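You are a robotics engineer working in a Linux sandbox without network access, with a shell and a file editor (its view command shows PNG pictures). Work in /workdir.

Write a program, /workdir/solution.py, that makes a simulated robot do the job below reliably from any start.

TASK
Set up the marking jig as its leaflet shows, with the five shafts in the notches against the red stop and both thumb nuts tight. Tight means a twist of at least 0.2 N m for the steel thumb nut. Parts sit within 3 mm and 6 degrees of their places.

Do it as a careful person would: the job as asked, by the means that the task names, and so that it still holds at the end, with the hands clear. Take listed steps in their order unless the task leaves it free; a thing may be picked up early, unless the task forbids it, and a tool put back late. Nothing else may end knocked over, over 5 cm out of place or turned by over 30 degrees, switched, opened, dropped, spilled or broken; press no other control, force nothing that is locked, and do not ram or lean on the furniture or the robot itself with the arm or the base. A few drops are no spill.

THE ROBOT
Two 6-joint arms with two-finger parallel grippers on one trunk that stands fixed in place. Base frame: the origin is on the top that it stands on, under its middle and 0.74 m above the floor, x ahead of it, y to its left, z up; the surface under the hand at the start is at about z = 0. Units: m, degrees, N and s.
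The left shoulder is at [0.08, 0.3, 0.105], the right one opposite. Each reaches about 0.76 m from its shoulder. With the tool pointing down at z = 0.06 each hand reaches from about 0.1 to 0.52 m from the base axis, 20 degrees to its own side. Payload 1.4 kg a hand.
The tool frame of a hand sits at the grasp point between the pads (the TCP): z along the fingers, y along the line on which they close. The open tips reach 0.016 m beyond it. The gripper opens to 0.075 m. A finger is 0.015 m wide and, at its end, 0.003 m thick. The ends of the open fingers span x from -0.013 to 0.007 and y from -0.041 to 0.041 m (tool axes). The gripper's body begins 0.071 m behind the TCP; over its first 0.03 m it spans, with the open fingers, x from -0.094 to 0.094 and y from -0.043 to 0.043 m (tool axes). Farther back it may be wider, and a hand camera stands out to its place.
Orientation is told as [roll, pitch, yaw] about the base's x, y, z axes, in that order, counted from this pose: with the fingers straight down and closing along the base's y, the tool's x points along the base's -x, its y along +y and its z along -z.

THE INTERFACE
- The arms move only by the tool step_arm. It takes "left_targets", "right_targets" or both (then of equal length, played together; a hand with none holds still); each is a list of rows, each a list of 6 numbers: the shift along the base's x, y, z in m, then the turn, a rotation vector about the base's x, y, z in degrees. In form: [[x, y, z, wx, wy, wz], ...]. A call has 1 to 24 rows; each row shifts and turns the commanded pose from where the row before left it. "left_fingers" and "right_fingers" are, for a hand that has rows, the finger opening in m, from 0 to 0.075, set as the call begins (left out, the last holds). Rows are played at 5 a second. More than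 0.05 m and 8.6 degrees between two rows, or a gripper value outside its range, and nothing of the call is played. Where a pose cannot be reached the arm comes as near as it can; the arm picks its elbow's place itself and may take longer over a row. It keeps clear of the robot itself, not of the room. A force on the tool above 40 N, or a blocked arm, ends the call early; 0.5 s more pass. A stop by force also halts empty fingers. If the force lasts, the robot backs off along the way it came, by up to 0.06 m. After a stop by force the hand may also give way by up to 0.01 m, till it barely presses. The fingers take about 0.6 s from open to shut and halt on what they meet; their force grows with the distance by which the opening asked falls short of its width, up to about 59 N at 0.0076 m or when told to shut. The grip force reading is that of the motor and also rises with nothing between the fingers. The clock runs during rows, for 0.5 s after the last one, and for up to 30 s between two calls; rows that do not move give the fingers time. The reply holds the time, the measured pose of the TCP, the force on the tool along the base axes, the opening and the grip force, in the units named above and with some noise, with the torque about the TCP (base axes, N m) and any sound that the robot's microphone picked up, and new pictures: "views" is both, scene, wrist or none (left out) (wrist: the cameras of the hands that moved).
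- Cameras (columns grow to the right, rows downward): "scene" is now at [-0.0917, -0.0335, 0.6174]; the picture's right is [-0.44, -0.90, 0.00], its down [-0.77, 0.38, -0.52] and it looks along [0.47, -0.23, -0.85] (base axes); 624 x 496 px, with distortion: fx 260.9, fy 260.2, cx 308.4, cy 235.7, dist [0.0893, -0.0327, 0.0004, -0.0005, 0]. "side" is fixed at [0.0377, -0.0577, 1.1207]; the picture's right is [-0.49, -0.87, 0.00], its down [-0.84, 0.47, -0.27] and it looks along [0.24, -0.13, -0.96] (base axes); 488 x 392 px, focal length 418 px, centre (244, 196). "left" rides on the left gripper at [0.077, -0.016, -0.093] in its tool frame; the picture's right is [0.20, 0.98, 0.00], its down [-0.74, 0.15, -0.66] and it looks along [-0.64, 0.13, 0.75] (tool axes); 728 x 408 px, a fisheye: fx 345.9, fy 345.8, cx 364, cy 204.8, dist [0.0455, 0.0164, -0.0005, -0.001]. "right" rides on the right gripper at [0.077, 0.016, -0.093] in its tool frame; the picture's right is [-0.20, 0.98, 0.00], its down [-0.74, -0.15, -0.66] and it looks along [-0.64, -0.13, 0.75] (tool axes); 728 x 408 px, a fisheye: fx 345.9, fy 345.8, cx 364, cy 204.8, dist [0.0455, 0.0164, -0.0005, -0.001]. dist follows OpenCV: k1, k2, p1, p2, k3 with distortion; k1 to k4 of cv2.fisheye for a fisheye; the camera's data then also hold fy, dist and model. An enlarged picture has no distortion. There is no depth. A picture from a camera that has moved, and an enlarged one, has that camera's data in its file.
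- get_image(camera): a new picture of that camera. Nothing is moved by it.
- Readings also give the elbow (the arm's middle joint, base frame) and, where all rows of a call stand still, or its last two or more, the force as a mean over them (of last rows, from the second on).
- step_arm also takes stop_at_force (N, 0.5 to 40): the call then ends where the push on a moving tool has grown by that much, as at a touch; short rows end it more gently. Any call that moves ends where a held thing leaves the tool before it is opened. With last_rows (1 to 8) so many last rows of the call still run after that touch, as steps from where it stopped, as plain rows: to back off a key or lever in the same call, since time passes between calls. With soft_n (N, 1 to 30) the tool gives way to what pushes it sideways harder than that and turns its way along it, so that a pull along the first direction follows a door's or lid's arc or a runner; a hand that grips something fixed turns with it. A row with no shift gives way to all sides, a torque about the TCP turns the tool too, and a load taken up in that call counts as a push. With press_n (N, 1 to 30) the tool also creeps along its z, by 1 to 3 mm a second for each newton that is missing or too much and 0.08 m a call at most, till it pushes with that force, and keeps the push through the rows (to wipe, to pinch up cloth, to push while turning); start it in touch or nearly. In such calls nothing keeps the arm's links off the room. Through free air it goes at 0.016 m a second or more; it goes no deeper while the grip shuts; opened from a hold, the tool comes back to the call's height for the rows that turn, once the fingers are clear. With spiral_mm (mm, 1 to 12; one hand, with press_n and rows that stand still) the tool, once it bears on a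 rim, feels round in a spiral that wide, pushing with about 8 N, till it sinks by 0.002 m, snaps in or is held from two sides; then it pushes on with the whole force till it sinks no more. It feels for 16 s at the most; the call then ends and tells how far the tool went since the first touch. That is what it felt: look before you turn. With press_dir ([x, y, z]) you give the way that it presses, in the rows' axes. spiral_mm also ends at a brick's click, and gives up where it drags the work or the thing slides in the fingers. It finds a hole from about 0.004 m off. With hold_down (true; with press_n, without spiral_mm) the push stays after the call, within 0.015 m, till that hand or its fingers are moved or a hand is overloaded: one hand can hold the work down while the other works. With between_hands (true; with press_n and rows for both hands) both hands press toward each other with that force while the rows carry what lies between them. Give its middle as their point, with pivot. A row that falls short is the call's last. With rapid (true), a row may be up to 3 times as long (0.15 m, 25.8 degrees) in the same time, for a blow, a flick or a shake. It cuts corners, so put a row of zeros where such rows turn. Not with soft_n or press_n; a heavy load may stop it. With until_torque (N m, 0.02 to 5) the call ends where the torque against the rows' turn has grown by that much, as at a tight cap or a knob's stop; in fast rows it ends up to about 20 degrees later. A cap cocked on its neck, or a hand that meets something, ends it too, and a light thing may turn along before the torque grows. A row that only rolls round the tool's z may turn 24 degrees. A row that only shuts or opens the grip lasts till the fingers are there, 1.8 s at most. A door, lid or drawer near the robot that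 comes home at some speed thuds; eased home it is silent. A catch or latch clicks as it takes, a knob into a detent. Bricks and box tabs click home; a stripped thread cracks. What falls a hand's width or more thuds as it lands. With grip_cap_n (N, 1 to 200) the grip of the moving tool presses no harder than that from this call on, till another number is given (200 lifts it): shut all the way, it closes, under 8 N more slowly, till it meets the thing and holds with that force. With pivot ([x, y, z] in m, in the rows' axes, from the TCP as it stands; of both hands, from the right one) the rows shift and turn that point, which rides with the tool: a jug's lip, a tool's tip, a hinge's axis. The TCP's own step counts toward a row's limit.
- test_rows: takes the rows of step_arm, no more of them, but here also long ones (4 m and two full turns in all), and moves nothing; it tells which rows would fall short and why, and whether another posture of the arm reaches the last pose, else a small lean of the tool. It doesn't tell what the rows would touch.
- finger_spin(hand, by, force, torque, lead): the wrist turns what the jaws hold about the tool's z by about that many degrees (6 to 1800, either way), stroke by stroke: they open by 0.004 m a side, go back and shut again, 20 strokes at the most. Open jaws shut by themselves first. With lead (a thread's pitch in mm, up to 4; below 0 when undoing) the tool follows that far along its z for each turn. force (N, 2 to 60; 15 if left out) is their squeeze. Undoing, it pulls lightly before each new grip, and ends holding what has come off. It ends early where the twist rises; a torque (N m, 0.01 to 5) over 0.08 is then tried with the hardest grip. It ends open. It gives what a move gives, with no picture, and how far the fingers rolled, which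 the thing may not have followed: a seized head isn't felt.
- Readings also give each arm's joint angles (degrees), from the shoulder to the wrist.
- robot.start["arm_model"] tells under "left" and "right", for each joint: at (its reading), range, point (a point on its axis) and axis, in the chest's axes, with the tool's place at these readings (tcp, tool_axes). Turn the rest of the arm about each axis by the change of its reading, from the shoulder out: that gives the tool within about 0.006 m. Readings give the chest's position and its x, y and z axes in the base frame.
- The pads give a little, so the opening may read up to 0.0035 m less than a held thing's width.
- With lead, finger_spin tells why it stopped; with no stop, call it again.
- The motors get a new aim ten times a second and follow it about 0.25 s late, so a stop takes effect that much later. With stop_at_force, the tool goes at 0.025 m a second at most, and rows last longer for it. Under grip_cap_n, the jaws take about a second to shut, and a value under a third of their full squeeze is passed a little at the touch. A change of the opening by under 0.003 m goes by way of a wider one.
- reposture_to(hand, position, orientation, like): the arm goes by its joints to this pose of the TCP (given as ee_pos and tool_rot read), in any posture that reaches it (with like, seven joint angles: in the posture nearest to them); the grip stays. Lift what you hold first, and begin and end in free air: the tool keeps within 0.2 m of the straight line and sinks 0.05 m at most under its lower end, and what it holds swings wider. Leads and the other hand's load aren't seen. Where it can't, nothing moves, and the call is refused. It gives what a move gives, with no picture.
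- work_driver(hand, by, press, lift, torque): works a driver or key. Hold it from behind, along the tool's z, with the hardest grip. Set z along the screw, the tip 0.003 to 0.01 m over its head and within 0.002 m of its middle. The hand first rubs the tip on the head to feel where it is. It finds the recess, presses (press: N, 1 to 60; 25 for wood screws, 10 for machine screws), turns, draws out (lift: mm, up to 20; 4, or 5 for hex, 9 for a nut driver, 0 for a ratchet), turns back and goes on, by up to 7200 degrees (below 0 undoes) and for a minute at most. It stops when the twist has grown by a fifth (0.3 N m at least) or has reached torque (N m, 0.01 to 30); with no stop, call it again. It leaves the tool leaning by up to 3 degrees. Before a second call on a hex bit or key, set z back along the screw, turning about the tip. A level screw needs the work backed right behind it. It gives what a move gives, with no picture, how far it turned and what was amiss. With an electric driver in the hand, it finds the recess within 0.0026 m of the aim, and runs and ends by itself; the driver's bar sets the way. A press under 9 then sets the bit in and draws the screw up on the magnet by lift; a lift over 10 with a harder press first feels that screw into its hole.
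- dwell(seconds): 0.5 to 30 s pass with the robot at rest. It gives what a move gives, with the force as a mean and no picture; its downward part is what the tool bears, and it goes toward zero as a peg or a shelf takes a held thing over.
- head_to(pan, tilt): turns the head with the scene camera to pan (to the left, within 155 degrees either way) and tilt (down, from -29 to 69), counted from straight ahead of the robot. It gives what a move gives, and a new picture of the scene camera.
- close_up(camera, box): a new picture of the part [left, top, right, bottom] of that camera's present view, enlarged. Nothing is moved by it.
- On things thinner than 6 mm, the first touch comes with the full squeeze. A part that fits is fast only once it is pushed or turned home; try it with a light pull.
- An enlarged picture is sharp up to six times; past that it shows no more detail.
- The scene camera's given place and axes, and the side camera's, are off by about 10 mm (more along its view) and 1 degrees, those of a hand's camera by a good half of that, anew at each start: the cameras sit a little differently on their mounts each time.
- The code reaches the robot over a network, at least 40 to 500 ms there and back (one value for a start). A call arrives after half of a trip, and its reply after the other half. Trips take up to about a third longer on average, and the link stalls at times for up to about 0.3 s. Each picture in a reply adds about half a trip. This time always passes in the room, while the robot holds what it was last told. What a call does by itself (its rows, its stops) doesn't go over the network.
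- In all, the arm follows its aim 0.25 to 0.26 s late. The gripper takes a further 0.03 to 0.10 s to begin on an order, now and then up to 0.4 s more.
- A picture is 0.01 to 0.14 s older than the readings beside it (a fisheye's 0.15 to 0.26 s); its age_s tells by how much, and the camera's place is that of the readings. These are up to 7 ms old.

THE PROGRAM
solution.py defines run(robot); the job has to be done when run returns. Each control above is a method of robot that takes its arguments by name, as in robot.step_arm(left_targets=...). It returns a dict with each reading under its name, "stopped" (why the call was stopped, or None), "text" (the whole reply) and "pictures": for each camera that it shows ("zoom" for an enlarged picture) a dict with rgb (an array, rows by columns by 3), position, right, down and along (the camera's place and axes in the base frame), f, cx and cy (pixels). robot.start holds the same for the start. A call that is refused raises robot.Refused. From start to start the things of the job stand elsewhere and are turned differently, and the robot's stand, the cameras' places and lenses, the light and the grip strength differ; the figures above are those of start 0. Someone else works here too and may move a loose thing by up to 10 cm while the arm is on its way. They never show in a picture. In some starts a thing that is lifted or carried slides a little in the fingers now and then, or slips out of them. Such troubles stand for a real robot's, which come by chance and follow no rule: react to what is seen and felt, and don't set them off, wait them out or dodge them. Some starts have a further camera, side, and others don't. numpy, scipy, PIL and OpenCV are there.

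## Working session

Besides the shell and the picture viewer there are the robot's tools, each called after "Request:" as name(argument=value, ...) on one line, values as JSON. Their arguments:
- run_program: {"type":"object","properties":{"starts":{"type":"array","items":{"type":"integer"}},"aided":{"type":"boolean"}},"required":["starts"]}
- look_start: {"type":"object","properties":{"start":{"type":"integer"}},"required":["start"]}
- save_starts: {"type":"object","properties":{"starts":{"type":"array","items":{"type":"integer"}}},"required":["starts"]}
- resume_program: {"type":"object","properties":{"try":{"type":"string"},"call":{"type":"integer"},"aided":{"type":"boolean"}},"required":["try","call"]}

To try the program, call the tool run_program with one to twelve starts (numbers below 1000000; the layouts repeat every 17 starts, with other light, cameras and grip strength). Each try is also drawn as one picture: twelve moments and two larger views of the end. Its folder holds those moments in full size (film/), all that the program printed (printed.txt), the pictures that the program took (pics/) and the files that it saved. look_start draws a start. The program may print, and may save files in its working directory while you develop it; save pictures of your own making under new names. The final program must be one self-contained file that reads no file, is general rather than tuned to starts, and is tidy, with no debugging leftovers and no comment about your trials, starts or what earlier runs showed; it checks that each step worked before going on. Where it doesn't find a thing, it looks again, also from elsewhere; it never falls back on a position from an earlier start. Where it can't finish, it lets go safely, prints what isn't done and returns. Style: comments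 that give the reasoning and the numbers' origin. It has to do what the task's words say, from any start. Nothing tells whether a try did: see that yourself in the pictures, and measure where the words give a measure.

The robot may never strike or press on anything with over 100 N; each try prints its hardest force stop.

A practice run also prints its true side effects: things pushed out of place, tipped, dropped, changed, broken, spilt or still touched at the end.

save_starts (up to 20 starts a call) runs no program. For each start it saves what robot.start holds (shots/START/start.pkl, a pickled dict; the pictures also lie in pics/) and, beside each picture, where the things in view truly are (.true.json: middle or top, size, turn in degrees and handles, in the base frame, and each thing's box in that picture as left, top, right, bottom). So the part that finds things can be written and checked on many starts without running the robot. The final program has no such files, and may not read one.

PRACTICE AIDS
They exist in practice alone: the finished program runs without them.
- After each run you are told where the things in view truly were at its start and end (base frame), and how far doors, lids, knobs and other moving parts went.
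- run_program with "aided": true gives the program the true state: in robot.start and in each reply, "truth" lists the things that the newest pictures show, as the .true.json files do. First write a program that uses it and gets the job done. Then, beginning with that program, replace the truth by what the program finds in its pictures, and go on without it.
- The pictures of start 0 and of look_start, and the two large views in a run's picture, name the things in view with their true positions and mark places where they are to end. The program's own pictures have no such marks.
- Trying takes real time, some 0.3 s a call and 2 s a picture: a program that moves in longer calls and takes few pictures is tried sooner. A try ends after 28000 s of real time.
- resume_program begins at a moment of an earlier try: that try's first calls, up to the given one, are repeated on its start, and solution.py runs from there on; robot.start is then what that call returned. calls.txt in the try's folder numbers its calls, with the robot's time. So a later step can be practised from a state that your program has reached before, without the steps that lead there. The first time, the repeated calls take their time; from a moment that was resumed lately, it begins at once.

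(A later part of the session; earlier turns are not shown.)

```bash
cd /workdir && cat src/e_view.py src/f_arm.py src/g_rig.py
```

```text
# ---------------------------------------------------------------------------
# Seeing: the edges of a shape are laid over a picture and drawn to its edges.
# ---------------------------------------------------------------------------

def camera_pose(picture):
    u, _, v = np.linalg.svd(np.array([picture["right"], picture["down"], picture["along"]]).T)
    return pose(picture["position"], u @ v)


def edge_weight(step):
    """Grain makes steps of about 1 grey level a pixel, the faintest true edges about 4."""
    step = np.maximum(step, 0)
    return step * step / (step * step + 9)


class Sighting(NamedTuple):
    T: np.ndarray         # the pose that fits best
    doubt: np.ndarray     # its covariance
    support: float        # the share of the visible edges that the picture bears out
    count: int            # of edge samples in sight
    surprise: float       # how many deviations it lies from where it was expected

    @property
    def merit(self):
        return self.support - 0.004 * self.surprise ** 2


class View:
    """An enlarged picture. Its camera sits at mount on the carrier: a hand or the head."""
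    TURNS = 12    # edge directions that the search tells apart

    def __init__(self, picture, carrier, mount):
        self.rgb, self.carrier, self.mount = picture["rgb"], carrier, mount
        self.f, self.centre = picture["f"], np.array([picture["cx"], picture["cy"]]) - 0.5
        self.size = np.array(self.rgb.shape[1::-1])
        smooth = cv2.GaussianBlur(self.rgb.astype(np.float32), (0, 0), 0.8)
        # Steel mirrors the bench, so it often differs in hue alone: hue counts double.
        grey = smooth.mean(2, keepdims=True)
        smooth = (2 * smooth - grey) * np.float32(110 / np.percentile(grey[::4, ::4], 70))
        self.slopes = [cv2.Scharr(smooth, -1, *way, scale=1 / 32) for way in ((1, 0), (0, 1))]
        self.maps = {}

    @property
    def T(self):
        return self.carrier.T @ self.mount

    def project(self, points):
        """Pixels and depths of base-frame points."""
        local = apply(inverse(self.T), points)
        depth = np.maximum(local[..., 2:], 1e-4)
        return local[..., :2] / depth * self.f + self.centre, depth[..., 0]

    def holds(self, pixels, rim=3):
        return ((pixels >= rim) & (pixels <= self.size - 1 - rim)).all(-1)

    def direction(self, normals):
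        angle = np.arctan2(normals[..., 1], normals[..., 0])
        return np.rint(angle / np.pi * self.TURNS).astype(int) % self.TURNS

    def edge_maps(self, reach):
        """For each direction, how strong an edge lies within about reach pixels (0 to 255)."""
        if 0 not in self.maps:
            du, dv = self.slopes
            uu, uv, vv = (np.einsum("ijk,ijk->ij", a, b) for a, b in ((du, du), (du, dv), (dv, dv)))
            self.maps[0] = []
            for angle in np.arange(self.TURNS) * np.pi / self.TURNS:
                c, s = float(np.cos(angle)), float(np.sin(angle))
                across = np.maximum(c * c * uu + 2 * c * s * uv + s * s * vv, 0)
                step = np.sqrt(across) - 1.5 * np.sqrt(np.maximum(uu + vv - across, 0))
                ahead, behind = (cv2.warpAffine(step, np.array([[1, 0, d * c], [0, 1, d * s]]),
                                                step.shape[::-1]) for d in (1, -1))
                crest = step * ((step >= ahead) & (step >= behind))
                self.maps[0].append((255 * edge_weight(crest)).astype(np.uint8))
        if reach not in self.maps:
            disc = cv2.getStructuringElement(cv2.MORPH_ELLIPSE, (2 * reach - 1,) * 2)
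            self.maps[reach] = np.array([cv2.GaussianBlur(cv2.dilate(edges, disc), (0, 0), 0.5 * reach)
                                         for edges in self.maps[0]])
        return self.maps[reach]

    def samples(self, shape, T, others, spacing=4):
        """The edge samples that nothing hides: points, pixels, normals in the picture, votes.

        The samples of one edge share its error, so however long it is, it has at most six
        votes. Else a shaft's sides would outvote its ends.
        """
        eye = self.T[:3, 3]
        points, tangents, runs = shape.outline(apply(inverse(T), eye))
        points, tangents = apply(T, points), tangents @ T[:3, :3].T
        pixels, depth = self.project(points)
        normals = unit(self.project(points + 1e-4 * tangents)[0] - pixels)[:, ::-1] * [1, -1]
        keep = np.flatnonzero(self.holds(pixels) & (depth > 0.02))
        for solid, where in [(shape, T)] + [(body.shape, body.T) for body in others]:
            sights = points[keep] - eye
            share = np.clip(sights @ (where[:3, 3] - eye) / (sights ** 2).sum(1), 0, 1)
            near = np.linalg.norm(eye + share[:, None] * sights - where[:3, 3], axis=1) < solid.reach
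            if near.any():
                into = inverse(where)
                near[near] = solid.hides(apply(into, eye), apply(into, points[keep[near]]))
                keep = keep[~near]
        # One sample to each cell and direction, so that far edges count no more than near ones.
        cell = np.c_[pixels[keep] // spacing, self.direction(normals[keep]) // 3] @ [1, 1e4, 1e8]
        keep = keep[np.sort(np.unique(cell, return_index=True)[1])]
        return points[keep], pixels[keep], normals[keep], 1 / (1 + np.bincount(runs[keep])[runs[keep]] / 6)

    def ballot(self, shape, T, others, count):
        """Points, pixels and normals of so many samples, drawn by their votes."""
        *samples, votes = self.samples(shape, T, others)
        some = np.searchsorted(np.cumsum(votes), (np.arange(count) + 0.5) / count * votes.sum())
        return [values[some[:count * (len(votes) > 0)]] for values in samples]

    def scenery(self, things, others):
        """The visible edges of several things as one shape, in the frame of the first."""
        shape, into = Shape(), inverse(things[0].T)
        for thing in things:
            hiding = [other for other in others if other is not thing]
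            count = int(self.samples(thing.shape, thing.T, hiding)[3].sum())
            for point, _, (u, v) in zip(*self.ballot(thing.shape, thing.T, hiding, count)):
                shape.edge(apply(into, point[None]) / MM, (into @ self.T)[:3, :3] @ [v, -u, 0])
        shape.reach = 0    # it hides nothing
        return shape

    def score(self, maps, pixels, normals):
        """How well each row of pixels lies on edges with these normals, from 0 to 1."""
        u, v = ((pixels[..., k] + 0.5).clip(0, self.size[k] - 1).astype(np.int32) for k in (0, 1))
        return maps[self.direction(normals), v, u].mean(-1) / 255

    def match(self, pixels, normals, reach):
        """For each sample the offset along its normal to the likeliest edge, and that edge's weight."""
        span = int(np.ceil(reach)) + 1
        offsets = np.arange(-span, span + 0.1, 0.5)
        where = (pixels[:, None] + offsets[:, None] * normals[:, None]).astype(np.float32)
        du, dv = (cv2.remap(slope, where, None, cv2.INTER_LINEAR) for slope in self.slopes)
        nu, nv = normals[:, None, :1], normals[:, None, 1:]
        step = np.linalg.norm(du * nu + dv * nv, axis=-1) - np.linalg.norm(du * nv - dv * nu, axis=-1)
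        before, here, after = step[:, :-2], step[:, 1:-1], step[:, 2:]
        crest = np.where((here >= before) & (here > after), np.maximum(here, 0), 0)
        best = np.arange(len(pixels)), (np.sqrt(crest) * np.exp(-(offsets[1:-1] / reach) ** 2)).argmax(1)
        bend = np.minimum(before[best] - 2 * here[best] + after[best], -1e-6)
        fine = np.clip(0.25 * (before[best] - after[best]) / bend, -0.25, 0.25)
        return offsets[1:-1][best[1]] + fine, edge_weight(crest[best])

    def flow(self, points, origin):
        """How the points' pixels move with a twist about origin: an array of points x 2 x 6."""
        pixels, depth = self.project(points)
        axes = self.T[:3, :3].T
        slope = (self.f * axes[:2] - (pixels - self.centre)[:, :, None] * axes[2]) / depth[:, None, None]
        return np.concatenate([slope, np.cross((points - origin)[:, None], slope)], axis=2)

    def search(self, shape, T, doubt, others, tries=12000, keep=4):
        """The few poses within three deviations of T at which edges lie best, and their reach."""
        points, _, normals = self.ballot(shape, T, others, 100)
        root = np.linalg.cholesky(doubt)
        # Along the main axes of the edges' motion, a grid as fine as the edge maps are wide.
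        flow = np.einsum("nk,nkj->nj", normals, self.flow(points, T[:3, 3]) @ root)
        _, sizes, axes = np.linalg.svd(flow / np.sqrt(len(points)), full_matrices=False)
        if sizes.max(initial=0) < 0.8:
            return [T], 2
        for reach in (2, 3, 4, 6, 9, 14):
            halves = (3 * sizes / reach).astype(int)
            if np.prod(2.0 * halves + 1) < 4 * tries:
                break
        grid = np.indices(2 * halves + 1).reshape(len(halves), -1).T - halves
        steps = grid * reach / np.maximum(sizes, 1e-6) @ axes
        inside = np.linalg.norm(steps, axis=1) <= 3.3
        grid, steps = grid[inside], steps[inside]
        moves = root[:3].T[:, None] + np.cross(root[3:].T[:, None], points - T[:3, 3])
        pixels = self.project(points + np.tensordot(steps, moves, 1))[0]
        score = self.score(self.edge_maps(reach), pixels, normals) - 0.006 * (steps ** 2).sum(1)
        found = []
        while len(found) < keep and score.max() > -1:
            best = score.argmax()
            found.append(twisted(T, root @ steps[best]))
            score[(np.abs(grid - grid[best]).max(1) <= 2) | (score < score[best] - 0.15)] = -1
        return found, reach

    def refine(self, shape, start, T, doubt, others, reach):
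        """Draws the shape from start onto the edges, while doubt holds it toward T."""
        stiffness, found = np.linalg.inv(doubt), start
        for reach in [r for r in (14, 8, 5) if r <= 1.8 * reach] + [3, 2, 2]:
            points, pixels, normals, votes = self.samples(shape, found, others)
            if len(points) < 8:
                return Sighting(T, doubt, 0.0, len(points), 0.0)
            offset, strength = self.match(pixels, normals, reach)
            slope = np.einsum("nk,nkj->nj", normals, self.flow(points, found[:3, 3]))
            # An edge is seen to 0.3 pixels and modelled to 0.15 mm.
            variance = 0.3 ** 2 + (0.15 * MM * self.f / self.project(points)[1]) ** 2
            weight = 0.6 * strength * votes / variance
            back, change = twist_to(found, T), np.zeros(6)
            for scale in (0.6 * reach, 0.4 * reach, 0.3 * reach):
                miss = offset - slope @ change
                trust = weight / (1 + miss ** 2 / (scale ** 2 + variance)) ** 2
                H = stiffness + slope.T @ (trust[:, None] * slope)
                change = np.linalg.solve(H, stiffness @ back + slope.T @ (trust * offset))
            found = twisted(found, change)
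        off = twist_to(T, found)
        support = np.average(strength * np.exp(-((offset - slope @ change) / 1.6) ** 4), weights=votes)
        return Sighting(found, np.linalg.inv(H), float(support), len(points), np.sqrt(off @ stiffness @ off))

    def locate(self, shape, T, doubt, others, **effort):
        """The best Sighting of a shape that is expected at T with covariance doubt."""
        count = len(self.samples(shape, T, others, spacing=6)[0])
        if count < 8:
            return Sighting(T, doubt, 0.0, count, 0.0)
        starts, reach = self.search(shape, T, doubt, others, **effort)
        return max((self.refine(shape, start, T, doubt, others, reach) for start in starts),
                   key=lambda seen: seen.merit)


class Overview(View):
    """Pictures from one place, redrawn as that of one camera that looks straight down.

    In it a thing looks much the same wherever it lies, so it can be sought by sliding a
    drawing of it about. The pictures' given poses become mounts through into.
    """
    PIXEL = 0.7 * MM
    AREA = np.array([[-0.07, -0.88], [0.70, 0.72]])    # all that the hands can reach

    def __init__(self, pictures, carrier, into):
        cameras = [carrier.T @ into @ camera_pose(picture) for picture in pictures]
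        eye = cameras[0][:3, 3]
        down, f = pose(eye, np.array([-Y, -X, -Z]).T), eye[2] / self.PIXEL
        low, high = self.AREA.clip(eye[:2] - 1.5 * eye[2], eye[:2] + 1.5 * eye[2])
        size, centre = ((high - low)[::-1] / self.PIXEL).astype(int), (high - eye[:2])[::-1] / self.PIXEL
        total, weights = 0, 0
        for picture, camera in zip(pictures, cameras):
            lenses = [np.array([[k, 0, u], [0, k, v], [0, 0, 1]]) for k, u, v in
                      ((picture["f"], picture["cx"] - 0.5, picture["cy"] - 0.5), (f, *centre))]
            warp = lenses[0] @ camera[:3, :3].T @ down[:3, :3] @ np.linalg.inv(lenses[1])
            # A picture weighs the more, the farther from its rim or from the black beyond the lens.
            lit = np.pad(cv2.blur(picture["rgb"], (3, 3)).max(2)[1:-1, 1:-1] > 1, 1).astype(np.uint8)
            tent = (cv2.distanceTransform(lit, cv2.DIST_L2, 3) - 3).clip(1e-3, 60)
            drawn = cv2.warpPerspective(np.dstack([picture["rgb"].astype(np.float32), tent]), warp,
                                        tuple(size.tolist()), flags=cv2.INTER_LINEAR | cv2.WARP_INVERSE_MAP,
                                        borderMode=cv2.BORDER_REPLICATE)
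            total, weights = total + drawn[..., :3] * drawn[..., 3:], weights + drawn[..., 3:]
        self.covered = weights[..., 0] > 1
        whole = {"rgb": total / weights, "f": f, "cx": centre[0] + 0.5, "cy": centre[1] + 0.5}
        super().__init__(whole, carrier, inverse(carrier.T) @ down)

    def holds(self, pixels, rim=3):
        return super().holds(pixels, rim) & self.read(self.covered, pixels)

    def read(self, mask, pixels):
        u, v = np.moveaxis(pixels.clip(0, self.size - 1).astype(int), -1, 0)
        return mask[v, u]

    def ground(self, pixels, height):
        """The points at this height that the pixels show."""
        rays = np.c_[(pixels - self.centre) / self.f, np.ones(len(pixels))] @ self.T[:3, :3].T
        return self.T[:3, 3] + rays * (height - self.T[2, 3]) / rays[:, 2:]

    def shadow(self, solids):
        """The pixels that these bodies cover."""
        mask = np.zeros(self.covered.shape, np.uint8)
        for solid in solids:
            for corners in solid.shape.corners:
                pixels, depths = self.project(apply(solid.T, corners))
                if depths.min() > 0.01:
                    cv2.fillConvexPoly(mask, cv2.convexHull(np.rint(pixels).astype(np.int32)), 1)
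        return mask

    def erase(self, pixels, normals):
        """Edges that are accounted for drop out of the further search."""
        maps = self.edge_maps(4)
        for pixel, direction in zip(pixels.astype(int).tolist(), self.direction(normals)):
            for k in (-1, 0, 1):
                cv2.circle(maps[(direction + k) % self.TURNS], pixel, 4, 0, -1)

    def colours(self):
        """Masks by name. Set against the bench's own colour, they hold in any light."""
        red, green, blue = np.log(cv2.GaussianBlur(self.rgb, (0, 0), 1.2) + 4).transpose(2, 0, 1)
        tones = np.array([red - green, blue - green, green])
        some = tones[:, ::5, ::5][:, self.covered[::5, ::5]]
        greenness = -some[0] - 0.5 * some[1]
        bench = np.median(some[:, greenness > np.percentile(greenness, 65)], axis=1)
        warm, cold, light = tones - bench[:, None, None].astype(np.float32)
        # So measured, the plate is (0.2, 0.1, -0.7), red (1.3, 0), brass (0.4, -0.8), steel (0.2, 0.1).
        other = (np.hypot(warm, cold) > 0.13) & self.covered
        grey = other & (np.abs(warm - 0.25) < 0.3) & (cold > -0.3)
        # What is over 17 cm across is a wall or a leaflet.
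        vast = cv2.morphologyEx(other.astype(np.uint8), cv2.MORPH_OPEN, np.ones((243, 243)))
        return {"other": other, "red": other & (warm > 0.8), "brass": other & (cold < -0.5) & (warm < 0.8),
                "dark": grey & (light < -0.3), "steel": grey & (light > -0.3), "pale": grey & (light > 0),
                "vast": vast}


# ---------------------------------------------------------------------------
# The arm's links, from robot.start["arm_model"]. Both arms are alike but for the
# signs of their readings; here the joints are: swivel, shoulder, elbow, wrist
# pitch, wrist sideways and roll. All is written for stacks of postures.
# ---------------------------------------------------------------------------

DOWN = np.diag([-1.0, 1, -1, 1])    # the tool's axes at roll, pitch, yaw = 0
SHOULDER = np.array([0.020, 0, 0.105])
UPPER_ARM, FOREARM, CRANK = 0.264, np.hypot(0.245, 0.060), np.arctan2(0.060, 0.245)
WRIST_DROP = 0.074                  # from the pitch axis to where the last two axes meet
WRIST = np.array([-0.044, 0, -0.1663])    # that point in the tool's frame: the fingers are cranked
# The joints' ranges. The elbow is kept 26 degrees from straight and the wrist 6 from its stop: at
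# full stretch, a few millimetres of error in the reach come to several degrees in these two.
LOWEST = np.array([-145, -70, 40, -84, -80, -117]) * DEG
HIGHEST = np.array([145, 118, 175, 84, 80, 117]) * DEG


class Arm:
    def __init__(self, side):
        self.base = np.array([0.06, 0.3 * side, 0])

    def links(self, q):
        """The poses of the six joints and of the tool."""
        q = np.moveaxis(q, -1, 0)
        joints = [pose(self.base) @ turned(2, q[0])]
        for offset, axis, angle in ((SHOULDER, 1, q[1]), (UPPER_ARM * Z, 1, q[2] - CRANK),
                                    (FOREARM * Z, 1, q[3] + CRANK - np.pi),
                                    (-WRIST_DROP * Z, 0, q[4]), (0 * Z, 2, q[5])):
            joints.append(joints[-1] @ pose(offset) @ turned(axis, angle))
        return joints + [joints[-1] @ DOWN @ pose(-WRIST)]

    def tool(self, q):
        return self.links(q)[-1]

    def joints(self, T):
        """The posture that puts the tool at T; out of reach, the elbow comes out straight."""
        wrist = T[..., :3, :3] @ WRIST + T[..., :3, 3] - self.base
        swivel = np.arctan2(wrist[..., 1], wrist[..., 0])
        R = turned(2, -swivel) @ T @ DOWN
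        pitch, roll = np.arctan2(R[..., 0, 2], R[..., 2, 2]), np.arctan2(R[..., 1, 0], R[..., 1, 1])
        out = np.hypot(wrist[..., 0], wrist[..., 1]) + WRIST_DROP * np.sin(pitch) - SHOULDER[0]
        up = wrist[..., 2] + WRIST_DROP * np.cos(pitch) - SHOULDER[2]
        cosine = (out ** 2 + up ** 2 - UPPER_ARM ** 2 - FOREARM ** 2) / (2 * UPPER_ARM * FOREARM)
        bend = np.arccos(np.clip(cosine, -1, 1))
        shoulder = np.arctan2(out, up) - np.arctan2(FOREARM * np.sin(bend), UPPER_ARM + FOREARM * np.cos(bend))
        return np.stack([swivel, shoulder, bend + CRANK, pitch - shoulder - bend - CRANK + np.pi,
                         np.arcsin(np.clip(-R[..., 1, 2], -1, 1)), roll], axis=-1)

    def jacobian(self, q):
        *joints, tool = self.links(q)
        axes = np.array([T[:3, axis] for T, axis in zip(joints, (2, 1, 1, 1, 0, 2))])
        return np.c_[np.cross(axes, tool[:3, 3] - np.array(joints)[:, :3, 3]), axes].T


# ---------------------------------------------------------------------------
# The robot: its head and its two hands.
# ---------------------------------------------------------------------------

class Trouble(Exception):
    """A step did not go as it should."""


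class Head(Carrier):
    def __init__(self, rig):
        # The task gives 10 mm, more along the view, and 1 degree.
        super().__init__(rig.belief, np.r_[np.array([10, 10, 20]) * MM, np.ones(3) * DEG])
        self.rig, self.read = rig, np.eye(4)

    def update(self):
        self.basis = carry_over(self.read[:3, :3], np.zeros(3))
        self.T = twisted(self.read, self.basis @ self.errors)

    def overview(self, pan):
        """The bench in ten pictures, each enlarged some four times."""
        whole = self.rig.call("head_to", pan=pan, tilt=60)["pictures"]["scene"]
        self.read = camera_pose(whole)
        self.update()
        # From 22 degrees above the line of sight (the leaflet) to 27 below (the mast's foot).
        rows = np.linspace(*whole["cy"] + whole["f"] * np.tan(np.array([-22, 27]) * DEG), 3)
        columns = np.linspace(0, whole["rgb"].shape[1], 6)
        tiles = []
        for (top, bottom), (left, right) in itertools.product(*map(itertools.pairwise, (rows, columns))):
            box = [max(left - 8, 0), top - 6, min(right + 8, columns[-1]), bottom + 6]
            tiles.append(self.rig.close_up("scene", box))
        return Overview(tiles, self, inverse(self.read))


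class Hand(Carrier):
    # The readings come from the motors, and the tool truly lies elsewhere. Pictures of fixed things
    # from many postures are met to 0.5 mm by errors of these sizes: the joints' offsets, their sag
    # under gravity, the place and tilt of the arm's base, and a rest that changes with the posture.
    SLACK = np.r_[np.full(3, 0.8 * MM), np.full(3, 0.15 * DEG)]
    SIGMAS = np.r_[np.array([1.0, 1.2, 1.2, 3, 2.2, 2.4, 0.4, 0.4, 0.5, 0.5]) * DEG,
                   np.array([9, 9, 5]) * MM, DEG, DEG, SLACK]
    LEVERS = np.array([0.4, 0.25, 0.1, 0.1])    # the usual levers of gravity, joints two to five
    LAG = 0.2 * DEG                             # friction stops a joint about this far short of its aim
    BOX = [114, 0, 614, 408]                    # the part of the fisheye's picture around the fingers

    def __init__(self, rig, name, side):
        super().__init__(rig.belief, self.SIGMAS)
        self.rig, self.name, self.arm = rig, name, Arm(side)
        self.q = self.stand = self.width = None
        self.lag = np.zeros(6)        # how far each joint is behind its aim
        self.nominal = None           # the camera's pose in the tool's frame, as given ...
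        self.mount = None             # ... and as it truly is
        self.held = None

    def take(self, reply):
        R = Rotation.from_euler("xyz", reply[self.name + "_tool_rot"], degrees=True).as_matrix()
        self.width = reply[self.name + "_grip_width"]
        self.arrive(pose(reply[self.name + "_ee_pos"], R) @ DOWN)

    def arrive(self, read):
        q = self.arm.joints(read)
        if self.q is not None:
            self.forget(1 - np.exp(-np.linalg.norm(q - self.q) / (30 * DEG)), self.SLACK)
            # The farther a joint went, the surer it is to trail by the usual amount.
            moved = q - self.q
            sure = np.minimum(np.abs(moved) / (2 * DEG), 1)
            self.lag = (1 - sure) * (self.lag - moved).clip(-2 * self.LAG, 2 * self.LAG) + sure * self.LAG * np.sign(moved)
        self.q = q
        self.update()

    def update(self):
        base = pose(self.arm.base)
        self.stand = twisted(base, np.r_[self.errors[10:15], 0]) @ inverse(base)
        self.T, joints = self.tool(self.q), self.arm.jacobian(self.q + self.errors[:6])
        tilts = carry_over(np.eye(3), self.T[:3, 3] - self.arm.base)[:, :5]
        self.basis = np.c_[joints, joints[:, 1:5] * self.loads(self.q), tilts, np.eye(6)]

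    def loads(self, q):
        return -self.arm.jacobian(q)[2, 1:5] / self.LEVERS

    def tool(self, q):
        """Where the tool truly is when the joints read q."""
        bent = q + self.errors[:6] + np.r_[0, self.errors[6:10] * self.loads(q), 0]
        return twisted(self.stand @ self.arm.tool(bent), self.errors[15:])

    def posture(self, T):
        """About what the joints read with the tool truly at T, or at each of a stack."""
        return self.arm.joints(inverse(self.stand) @ T) - self.errors[:6]

    def aim(self, T):
        """Just what the joints read with the tool truly at T."""
        q = rough = self.posture(T)
        for _ in range(3):
            q = q + rough - self.posture(self.tool(q))
        return q

    def leeway(self, T):
        """How far each joint is from an end of its range, as it reads and as it truly stands."""
        q = np.array([self.posture(T), self.arm.joints(T)])
        return np.minimum(q - LOWEST, HIGHEST - q).min(0)

    @property
    def solids(self):
        return [Solid(fingers_shape(round(self.width / MM)), self.T), Solid(SHAPES["palm"], self.T)]

    @property
    def trunk(self):
        """What stands on the bench of this arm, and its upper arm."""
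        turret, upper = self.stand @ np.array(self.arm.links(self.q)[:2])
        return [Solid(SHAPES["foot"], self.stand @ pose(self.arm.base)),
                Solid(SHAPES["turret"], turret), Solid(SHAPES["upper arm"], upper)]

    def rows(self, path, pace=1.0):
        """The rows that lead the readings from here through the postures of path.

        A row goes 40 mm and 7 degrees at most, times pace. A joint that is to move is
        given its lag on top, so that it moves as far as it should.
        """
        postures = [self.q]
        for q in path:
            start = postures[-1]
            probes = self.arm.tool(np.linspace(start, q, 9))
            steps = np.array([twist_to(a, b) for a, b in itertools.pairwise(probes)]).reshape(8, 2, 3)
            count = 8 * (np.linalg.norm(steps, axis=2) / [40 * MM, 7 * DEG]).max() / pace
            postures += list(np.linspace(start, q, int(count) + 2)[1:])
        aims, lead = [self.q + self.lag], self.lag
        for a, b in itertools.pairwise(postures):
            lead = lead + (self.LAG * np.sign(b - a) - lead) * np.minimum(np.abs(b - a) / (0.15 * DEG), 1)
            aims.append(b + lead)
        self.lag = aims[-1] - self.q
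        return [(twist_to(a, b) / [1, 1, 1, DEG, DEG, DEG]).tolist()
                for a, b in itertools.pairwise(self.arm.tool(np.array(aims)))]

    def line(self, T):
        """The postures on the straight way to the true pose T."""
        start = self.arm.tool(self.q)
        twist = twist_to(start, self.arm.tool(self.aim(T)))
        count = int(max(np.linalg.norm(twist[:3]) / (12 * MM), np.linalg.norm(twist[3:]) / (6 * DEG))) + 1
        return [self.arm.joints(twisted(start, twist * (k + 1) / count)) for k in range(count)]

    def play(self, rows, opening=None, **options):
        return self.rig.play({self: rows}, opening, **options)

    def slide(self, T, pace=1.0, **options):
        """Straight to T. The last row lets the arm come to rest."""
        return self.play(self.rows(self.line(T), pace) + [STILL], **options)

    def settle(self, T, within):
        """Straight to T, and on until the readings agree. A degree counts as 1.5 mm."""
        for _ in range(3):
            off = twist_to(self.T, T)
            if max(np.linalg.norm(off[:3]), np.linalg.norm(off[3:]) / DEG * 1.5 * MM) < within:
                return
            self.slide(T)
        if np.linalg.norm(self.T[:3, 3] - T[:3, 3]) > within + 6 * MM:
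            raise Trouble(f"the {self.name} hand is held up")

    def grip(self, opening, **options):
        return self.play([STILL] * 3, opening, **options)

    def picture(self):
        picture = self.rig.close_up(self.name, self.BOX)
        if self.nominal is None:
            self.nominal = self.mount = inverse(self.arm.tool(self.q)) @ camera_pose(picture)
        self.arrive(camera_pose(picture) @ inverse(self.nominal))
        return picture

    def view(self):
        return View(self.picture(), self, self.mount)

    def calibrate(self):
        """Finds how the camera truly sits, from the outline of the fingers at two openings."""
        # The task gives a good half of 10 mm and 1 degree, more along the view.
        fingers, doubt = np.eye(4), spread((5.5, 4.5, 6.5), 0.4)
        for opening in (WIDE, 0.04):
            self.grip(opening)
            view = View(self.picture(), Solid(None, np.eye(4)), self.nominal)
            seen = view.locate(fingers_shape(round(self.width / MM, 1)), fingers, doubt, [])
            if seen.support < 0.7:
                return False
            fingers, doubt = seen.T, seen.doubt
        self.mount = inverse(fingers) @ self.nominal
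        return True


STILL = [0.0] * 6
WIDE = 0.075


class Rig:
    def __init__(self, robot):
        self.robot, self.belief = robot, Belief()
        self.head, self.hands = Head(self), [Hand(self, "left", 1), Hand(self, "right", -1)]
        for hand in self.hands:
            hand.take(robot.start)

    def call(self, control, **arguments):
        try:
            reply = getattr(self.robot, control)(**arguments)
        except self.robot.Refused as refusal:
            raise Trouble(f"{control} was refused: {refusal}") from None
        for hand in self.hands:
            hand.take(reply)
        return reply

    def close_up(self, camera, box):
        return self.robot.close_up(camera=camera, box=[round(edge) for edge in box])["pictures"]["zoom"]

    def play(self, rows, opening=None, **options):
        """Plays each hand's rows, 24 to a call. A stop that was not asked for is Trouble."""
        count, reply = max(map(len, rows.values())), None
        for first in range(0, count, 24):
            arguments = dict(options)
            for hand, own in rows.items():
                arguments[hand.name + "_targets"] = (own + [STILL] * (count - len(own)))[first:first + 24]
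                if opening is not None:
                    arguments[hand.name + "_fingers"] = float(np.clip(opening, 0, WIDE))
            reply = self.call("step_arm", **arguments)
            if reply["stopped"]:
                if not options:
                    raise Trouble(f"the move was stopped: {reply['stopped']}")
                break
        return reply
```

```bash
cd /workdir && cat src/a_geom.py src/b_shape.py src/c_shapes.py src/d_belief.py
```

```text
import collections
import functools
import itertools
from typing import NamedTuple

import cv2
import numpy as np
from scipy import ndimage
from scipy.spatial import ConvexHull
from scipy.spatial.transform import Rotation

MM = 0.001
DEG = np.pi / 180
X, Y, Z = np.eye(3)


# ---------------------------------------------------------------------------
# Poses: 4 x 4 matrices. A twist is a shift and a rotation vector in base axes,
# the turn taken about the pose's own origin, just as in a row of step_arm.
# ---------------------------------------------------------------------------

def unit(v):
    return v / (np.linalg.norm(v, axis=-1, keepdims=True) + 1e-12)


def turn(vector):
    return cv2.Rodrigues(np.asarray(vector, float))[0]


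def turn_vector(R):
    return Rotation.from_matrix(R).as_rotvec()


def turn_between(a, b):
    """The least rotation that takes the unit vector a to b."""
    axis = np.cross(a, b)
    if np.linalg.norm(axis) < 1e-9:
        axis = np.cross(a, X if abs(a[0]) < 0.9 else Y)
    return turn(unit(axis) * np.arccos(np.clip(a @ b, -1, 1)))


def pose(p=(0, 0, 0), R=np.eye(3)):
    T = np.eye(4)
    T[:3, :3], T[:3, 3] = R, p
    return T


def inverse(T):
    return pose(-T[:3, :3].T @ T[:3, 3], T[:3, :3].T)


def apply(T, points):
    """The points under one pose, or under each of a stack of poses."""
    if T.ndim > 2:
        return points @ T[..., :3, :3].swapaxes(-1, -2) + T[..., None, :3, 3]
    return points @ T[:3, :3].T + T[:3, 3]


def twisted(T, twist):
    return pose(T[:3, 3] + twist[:3], turn(twist[3:]) @ T[:3, :3])


def shifted(T, shift):
    T = T.copy()
    T[..., :3, 3] += shift
    return T


def turned(axis, angle):
    """Poses that turn about the x, y or z axis (0, 1, 2) by each angle."""
    T = np.tile(np.eye(4), (*np.shape(angle), 1, 1))
    a, b = (axis + 1) % 3, (axis + 2) % 3
    T[..., a, a] = T[..., b, b] = np.cos(angle)
    T[..., b, a], T[..., a, b] = np.sin(angle), -np.sin(angle)
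    return T


def twist_to(A, B):
    return np.r_[B[:3, 3] - A[:3, 3], turn_vector(B[:3, :3] @ A[:3, :3].T)]


def spread(shift, angle, axes=np.eye(3)):
    """Covariance of a twist from its deviations (mm, degrees) along the given axes."""
    sigma = np.r_[np.ones(3) * shift * MM, np.ones(3) * angle * DEG]
    A = np.kron(np.eye(2), axes)
    return A @ np.diag(sigma ** 2) @ A.T


def carry_over(R, lever):
    """Takes a twist in the axes R to base axes, and to a point that lies lever away."""
    A = np.kron(np.eye(2), R)
    A[:3, 3:] = np.cross(R.T, lever).T
    return A


# ---------------------------------------------------------------------------
# Shapes: convex solids (what hides and what is in the way) and the edges that
# a camera sees on them. Sizes are given in mm.
# ---------------------------------------------------------------------------

class Shape:
    FACES = 14    # every solid is padded to this many planes, so that they stack
    STEP = 1.5    # mm between two samples of an edge

    def __init__(self):
        self.planes = np.zeros((0, self.FACES, 4))
        self.corners = []                 # of each solid
        self.points = np.zeros((0, 3))    # edge samples ...
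        self.tangents = np.zeros((0, 3))  # ... and the way the edge runs there
        self.runs = np.zeros(0, int)      # ... and which edge it is
        self.barrels = []                 # upright cylinders: their outline depends on the view

    def solid(self, corners):
        corners = np.array(corners, float) * MM
        planes = ConvexHull(corners).equations
        planes = planes[np.unique(planes.round(6), axis=0, return_index=True)[1]]
        planes = planes[np.arange(self.FACES) % len(planes)]
        self.planes = np.concatenate([self.planes, planes[None]])
        self.corners.append(corners)
        return self

    def edge(self, points, tangents):
        self.runs = np.r_[self.runs, np.full(len(points), self.runs.max(initial=-1) + 1)]
        self.points = np.vstack([self.points, points * MM])
        self.tangents = np.vstack([self.tangents, tangents])
        return self

    def line(self, *path):
        for a, b in itertools.pairwise(np.array(path, float)):
            count = int(np.linalg.norm(b - a) / self.STEP + 0.37) or 1
            share = (np.arange(count)[:, None] + 0.5) / count
            self.edge(a + share * (b - a), np.tile(unit(b - a), (count, 1)))
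        return self

    def ring(self, x, y, z, radius):
        angle = np.linspace(0, 2 * np.pi, 12 + 4 * int(radius * 0.77), endpoint=False)
        out = np.c_[np.cos(angle), np.sin(angle), 0 * angle]
        for half in np.split(out, 2):
            self.edge([x, y, z] + radius * half, np.cross(Z, half))
        return self

    def block(self, xs, ys, zs):
        return self.solid(list(itertools.product(xs, ys, zs)))

    def prism(self, outline, y0, y1):
        """The edges of an x-z outline drawn out from y0 to y1."""
        for y in (y0, y1):
            self.line(*[(x, y, z) for x, z in outline + outline[:1]])
        for x, z in outline:
            self.line((x, y0, z), (x, y1, z))
        return self

    def box(self, length, width, z0, z1):
        x, y = length / 2, width / 2
        self.prism([(-x, z0), (x, z0), (x, z1), (-x, z1)], -y, y)
        return self.block((-x, x), (-y, y), (z0, z1))

    def rod(self, x, y, z0, z1, radius, bevels=(0, 0)):
        """An upright cylinder; a bevel of None leaves that end without an edge."""
        low, high = (bevel or 0 for bevel in bevels)
        self.barrels.append(np.array([x, y, z0 + low, z1 - high, radius]) * MM)
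        for z, bevel, inward in ((z0, bevels[0], 1), (z1, bevels[1], -1)):
            if bevel is not None:
                self.ring(x, y, z + inward * bevel, radius)
        angle = np.arange(12) * np.pi / 6
        return self.solid([(x + radius * np.cos(a), y + radius * np.sin(a), z)
                           for a in angle for z in (z0, z1)])

    def comb(self, length, y0, y1, z0, z1, notch):
        """A bar with five V notches, each as deep as it is half wide."""
        feet = [-length / 2, *NOTCHES, length / 2]
        outline = [(feet[-1], z0), (feet[0], z0), (feet[0], z1)]
        for x in NOTCHES:
            outline += [(x - notch, z1), (x, z1 - notch), (x + notch, z1)]
        self.prism(outline + [(feet[-1], z1)], y0, y1)
        for a, b in itertools.pairwise(feet):
            tooth = [(x, z) for x, z in outline[1:] + [(feet[-1], z1)] if a <= x <= b]
            self.solid([(x, y, z) for x, z in tooth + [(a, z0), (b, z0)] for y in (y0, y1)])
        return self

    def outline(self, eye):
        """Points, tangents and runs of all edges for a camera at eye (in the shape's frame)."""
        points, tangents, runs = [self.points], [self.tangents], [self.runs]
        for x, y, z0, z1, radius in self.barrels:
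            toward = unit(np.array([eye[0] - x, eye[1] - y, 0]))
            cosine = min(radius / (np.hypot(eye[0] - x, eye[1] - y) + 1e-9), 1)
            count = int((z1 - z0) / MM / self.STEP + 0.37) or 1
            heights = z0 + (np.arange(count)[:, None] + 0.5) / count * (z1 - z0)
            for side in (-1, 1):
                out = cosine * toward + side * np.sqrt(1 - cosine ** 2) * np.array([-toward[1], toward[0], 0])
                points.append([x, y, 0] + radius * out + heights * Z)
                tangents.append(np.tile(Z, (count, 1)))
                runs.append(np.full(count, runs[-1].max(initial=-1) + 1))
        return np.vstack(points), np.vstack(tangents), np.concatenate(runs)

    def hull(self):
        return np.vstack(self.corners)

    def reach(self):
        return np.linalg.norm(self.hull, axis=1).max()

    def core(self):
        """A few points well inside it, its middle among them."""
        low, high = self.hull.min(0), self.hull.max(0)
        grid = low + (high - low) * np.array(list(itertools.product((0.15, 0.3, 0.5, 0.7, 0.85), repeat=3)))
        grid = grid[self.distance(grid) < 0]
        chosen = [np.linalg.norm(grid - grid.mean(0), axis=1).argmin()]
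        for _ in range(8):
            chosen.append(np.linalg.norm(grid[:, None] - grid[chosen], axis=2).min(1).argmax())
        return grid[chosen]

    @functools.cache
    def skin(self, step):
        """The corners, and points about step apart all over the surface."""
        points = []
        for corners in self.corners:
            for triangle in corners[ConvexHull(corners).simplices]:
                count = int(np.ptp(triangle, axis=0).max() / step) + 1
                i, j = np.triu_indices(count + 1)
                points.append(np.c_[i, j - i, count - j] / count @ triangle)
        points = np.vstack(points)
        return np.vstack([self.hull, points[np.unique(np.rint(points / step), axis=0, return_index=True)[1]]])

    def distance(self, points):
        """How far points (in the shape's frame) are from it; below 0 inside."""
        return (self.planes[:, :, :3] @ points.T + self.planes[:, :, 3:]).max(1).min(0)

    def hides(self, eye, points, skin=0.25 * MM):
        """Whether the sight lines from eye to points pass through it, deeper than skin."""
        normals = self.planes[:, :, :3]
        start = (normals @ eye + self.planes[:, :, 3] + skin)[:, :, None]
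        slope = normals @ (points - eye).T + 1e-12
        crossing = -start / slope
        enters = np.where(slope < 0, crossing, 0).max(1)
        leaves = np.where(slope > 0, crossing, 1).min(1)
        return (enters < leaves).any(0)


NOTCHES = (-64, -32, 0, 32, 64)


# The sizes were measured by laying these models over enlarged pictures.
HOLES = [(-45, 53), (45, 53)]
STUDS = [(-104, -5), (104, -5)]
PIN_ROWS = (19, -29)
BOARD_HOLES = list(itertools.product((-58, 58), (-28, 28)))
PLATE_TOP, STUD_TOP = 16, 66


def plate_shape():
    shape = Shape().box(244, 134, 2.2, PLATE_TOP)
    for x, y in HOLES:
        shape.ring(x, y, PLATE_TOP, 6).ring(x, y, PLATE_TOP, 4.1)
    for x, y in itertools.product((-81, 81), PIN_ROWS):
        shape.rod(x, y, PLATE_TOP, 28.5, 3, (None, 1.5))
    for x, y in STUDS:
        shape.rod(x, y, PLATE_TOP, STUD_TOP, 3.9, (None, 1.3))
    return shape


def board_shape():
    """It has holes for the dowels at one end and pegs at the other; room is left for pegs at both."""
    shape = Shape().box(168, 104, 0.7, 14)
    for y in (-28, 28):
        shape.rod(0, y, 14, 21.5, 3.4, (None, 0))
    for x, y in BOARD_HOLES:
        shape.block((x - 2.5, x + 2.5), (y - 2.5, y + 2.5), (14, 21))
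    return shape


def leaflet_shape():
    """An A3 sheet that leans back by 30 degrees from its lower edge, with a frame printed 8.4 mm inside."""
    section = [(0, 0), (0, 2), (148, 259), (152, 257), (152, 0)]
    shape = Shape().solid([(x, y, z) for x, z in section for y in (-210, 210)])
    for inset in (0, 8.4):
        corners = [(297, 210 - inset), (inset, 210 - inset), (inset, inset - 210), (297, inset - 210)]
        shape.line(*[(0.5 * up, y, 2.1 + 0.866 * up) for up, y in corners])
    return shape


@functools.cache
def fingers_shape(opening):
    """Two pointed wedges, so many mm apart. Their far sides (-x) flare out toward the motor."""
    sections = [(15.8, -4.3, 2.8), (1.7, -16.6, 5.3), (-11.4, -26, 7.6), (-47.8, -51, 22.8), (-62, -60, 25)]
    seen = [(-16.6, 0, 1.7), (-4.3, 0, 15.6), (6.6, 0, 15.8), (6.6, 2.8, 15.8), (6.7, 7.6, -11.4),
            (6.8, 22.8, -47.8)]
    shape = Shape()
    for side in (-1, 1):
        shape.line(*[(x, side * (y + opening / 2), z) for x, y, z in seen])
        for pair in itertools.pairwise(sections):
            shape.solid([(x, side * (y + opening / 2), z) for z, far, thick in pair
                         for x, y in itertools.product((far, 6.7), (0, thick))])
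    return shape


class Seat(NamedTuple):
    kind: str
    place: tuple     # of the part's middle in the plate's frame, in mm
    travel: float    # how many mm the part goes straight down after it first meets the jig

    @property
    def T(self):
        return pose(np.array(self.place) * MM) @ turned(0, np.pi / 2 * (self.kind == "shaft"))


SEATS = [    # in the order of the leaflet's steps 2 to 8; step 1, the plate, is in place
    *[Seat("dowel", (x, y, 22), 11) for x, y in HOLES],
    Seat("stop", (0, 53, 30), 23),
    *[Seat("rail", (0, y, 27), 13) for y in PIN_ROWS],
    *[Seat("sleeve", (x, y, 31.5), 50) for x, y in STUDS],
    *[Seat("shaft", (x, -4.5, 39.5), 5) for x in NOTCHES],
    Seat("bar", (0, -5, 51.3), 19),
    *[Seat("nut", (x, y, 66.8), 7) for x, y in STUDS],
]

SHAPES = {
    "plate": plate_shape(),
    "board": board_shape(),
    "rack": Shape().box(168, 78, 0.7, 4).comb(168, 30, 38, 4, 17.5, 6).comb(168, -38, -30, 4, 17.5, 6),
    "stop": Shape().box(160, 15, -14, 14),
    "rail": Shape().comb(180, -8, 8, -11, 11, 7).ring(-81, 0, 11, 4.2).ring(81, 0, 11, 4.2),
    "bar": Shape().box(232, 19.5, -4, 6).block((-80, 80), (-8, 8), (-6, -4)),    # a pad bears on the shafts
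    "shaft": Shape().rod(0, 0, -50, 50, 6, (1, 1)),
    "dowel": Shape().rod(0, 0, -17, 17, 4, (1, 1)),
    "sleeve": Shape().rod(0, 0, -15.5, 15.5, 9, (0.4, 0.4)),
    "nut": Shape().rod(0, 0, -1.5, 9.5, 12.8).rod(0, 0, -9.5, -1.5, 7.5),
    "leaflet": leaflet_shape(),
    # The robot's own parts, rounded up.
    "palm": Shape().block((-96, 8), (-45, 45), (-200, -66)),
    "camera": Shape().block((8, 96), (-42, 42), (-125, -69)),
    "foot": Shape().block((-38, 38), (-104, 104), (0, 2)),
    "turret": Shape().block((-42, 48), (-36, 36), (0, 136)),
    "sweep": Shape().rod(0, 0, 0, 136, 52),    # of the turret, as it turns
    "upper arm": Shape().block((-32, 32), (-36, 36), (-30, 300)),
    "mast": Shape().rod(12, 0, 0, 25, 54).solid(
        [(x + dx, y, z) for x, z in ((10, 25), (-90, 450)) for dx in (-32, 32) for y in (-32, 32)]),
}
for end, face in itertools.product((-1, 1), repeat=2):
    SHAPES["stop"].ring(45 * end, 0, 14 * face, 4.5)
    SHAPES["bar"].ring(104 * end, 0, 1 + 5 * face, 5)
for face in (-1, 1):
    SHAPES["sleeve"].ring(0, 0, 15.5 * face, 4.6)
    SHAPES["nut"].ring(0, 0, 9.5 * face, 5)


# ---------------------------------------------------------------------------
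# Belief: one Kalman filter over the poses of all things and over the errors of
# the head and the arms. A picture tells where a thing is from a camera; the
# filter shares that out, so every look also calibrates the arm that took it.
# ---------------------------------------------------------------------------

class Belief:
    SIZE = 240    # room for two arms, the head and some thirty things

    def __init__(self):
        self.P = np.zeros((self.SIZE, self.SIZE))
        self.members = []

    def enrol(self, member, doubt):
        """Gives member this covariance, and no ties to what was known before."""
        if member not in self.members:
            taken = [i for other in self.members for i in other.slots]
            member.slots = np.setdiff1d(np.arange(self.SIZE), taken)[:len(doubt)]
            self.members.append(member)
        self.P[member.slots] = self.P[:, member.slots] = 0
        self.loosen(member, doubt)

    def drop(self, member):
        self.members.remove(member)

    def loosen(self, member, doubt):
        self.P[np.ix_(member.slots, member.slots)] += doubt

    def rehang(self, body, parent, doubt):
        """From now on body rides on parent (None: the bench), give or take doubt (base axes)."""
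        T, motion = body.T, body.motion(body.at)
        if parent:
            motion = motion - parent.motion(body.at)
        body.parent, body.T = parent, T
        into = carry_over(body.frame[:3, :3].T, np.zeros(3))
        change = np.eye(self.SIZE)
        change[body.slots] = into @ motion
        self.P = change @ self.P @ change.T
        self.loosen(body, into @ doubt @ into.T)

    def between(self, body, carrier):
        """The covariance of body's pose as carrier has it."""
        link = body.motion(body.at) - carrier.motion(body.at)
        return link @ self.P @ link.T

    def learn(self, body, carrier, twist, before, after):
        """Takes in that body lies twist off, with its covariance down from before to after."""
        link = body.motion(body.at) - carrier.motion(body.at)
        gain = self.P @ link.T @ np.linalg.inv(before)
        self.P -= gain @ (before - after) @ gain.T
        self.P = (self.P + self.P.T) / 2
        change = gain @ twist
        for member in self.members:
            member.nudge(change[member.slots])


class Body:
    """A thing with a shape. It stands on the bench or rides on a parent: a hand or another body."""

    def __init__(self, kind, T, parent=None):
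        self.kind, self.shape, self.parent = kind, SHAPES[kind], parent
        self.T, self.slots = T, None
        self.seat = None    # the seat in the jig in which it has been seen to sit

    @property
    def frame(self):
        return self.parent.T if self.parent else np.eye(4)

    @property
    def T(self):
        return self.frame @ self.local

    @T.setter
    def T(self, T):
        self.local = inverse(self.frame) @ T

    @property
    def at(self):
        return self.T[:3, 3]

    def nudge(self, change):
        self.local = twisted(self.local, change)

    def motion(self, point):
        """The twist that each of the filter's numbers gives to this body, taken at point."""
        motion = self.parent.motion(point) if self.parent else np.zeros((6, Belief.SIZE))
        motion[:, self.slots] += carry_over(self.frame[:3, :3], point - self.at)
        return motion


class Solid(NamedTuple):
    """A part of the robot: it hides things and is in the way, but is not looked for."""
    shape: Shape
    T: np.ndarray


class Carrier:
    """What a camera rides on. update() sets its true pose T, and the basis: how T moves with its errors."""

    def __init__(self, belief, sigmas):
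        self.belief, self.errors = belief, np.zeros(len(sigmas))
        self.T, self.basis = np.eye(4), np.zeros((6, len(sigmas)))
        belief.enrol(self, np.diag(np.square(sigmas)))

    def update(self):
        raise NotImplementedError

    def nudge(self, change):
        self.errors += change
        self.update()

    def motion(self, point):
        motion = np.zeros((6, Belief.SIZE))
        motion[:, self.slots] = carry_over(np.eye(3), point - self.T[:3, 3]) @ self.basis
        return motion

    def forget(self, share, sigmas):
        """The last errors (as many as sigmas) belong to one posture: a move loses a share of them."""
        slots, kept = self.slots[-len(sigmas):], np.sqrt(1 - share)
        self.errors[-len(sigmas):] *= kept
        self.belief.P[slots] *= kept
        self.belief.P[:, slots] *= kept
        self.belief.P[slots, slots] += share * np.square(sigmas)
```

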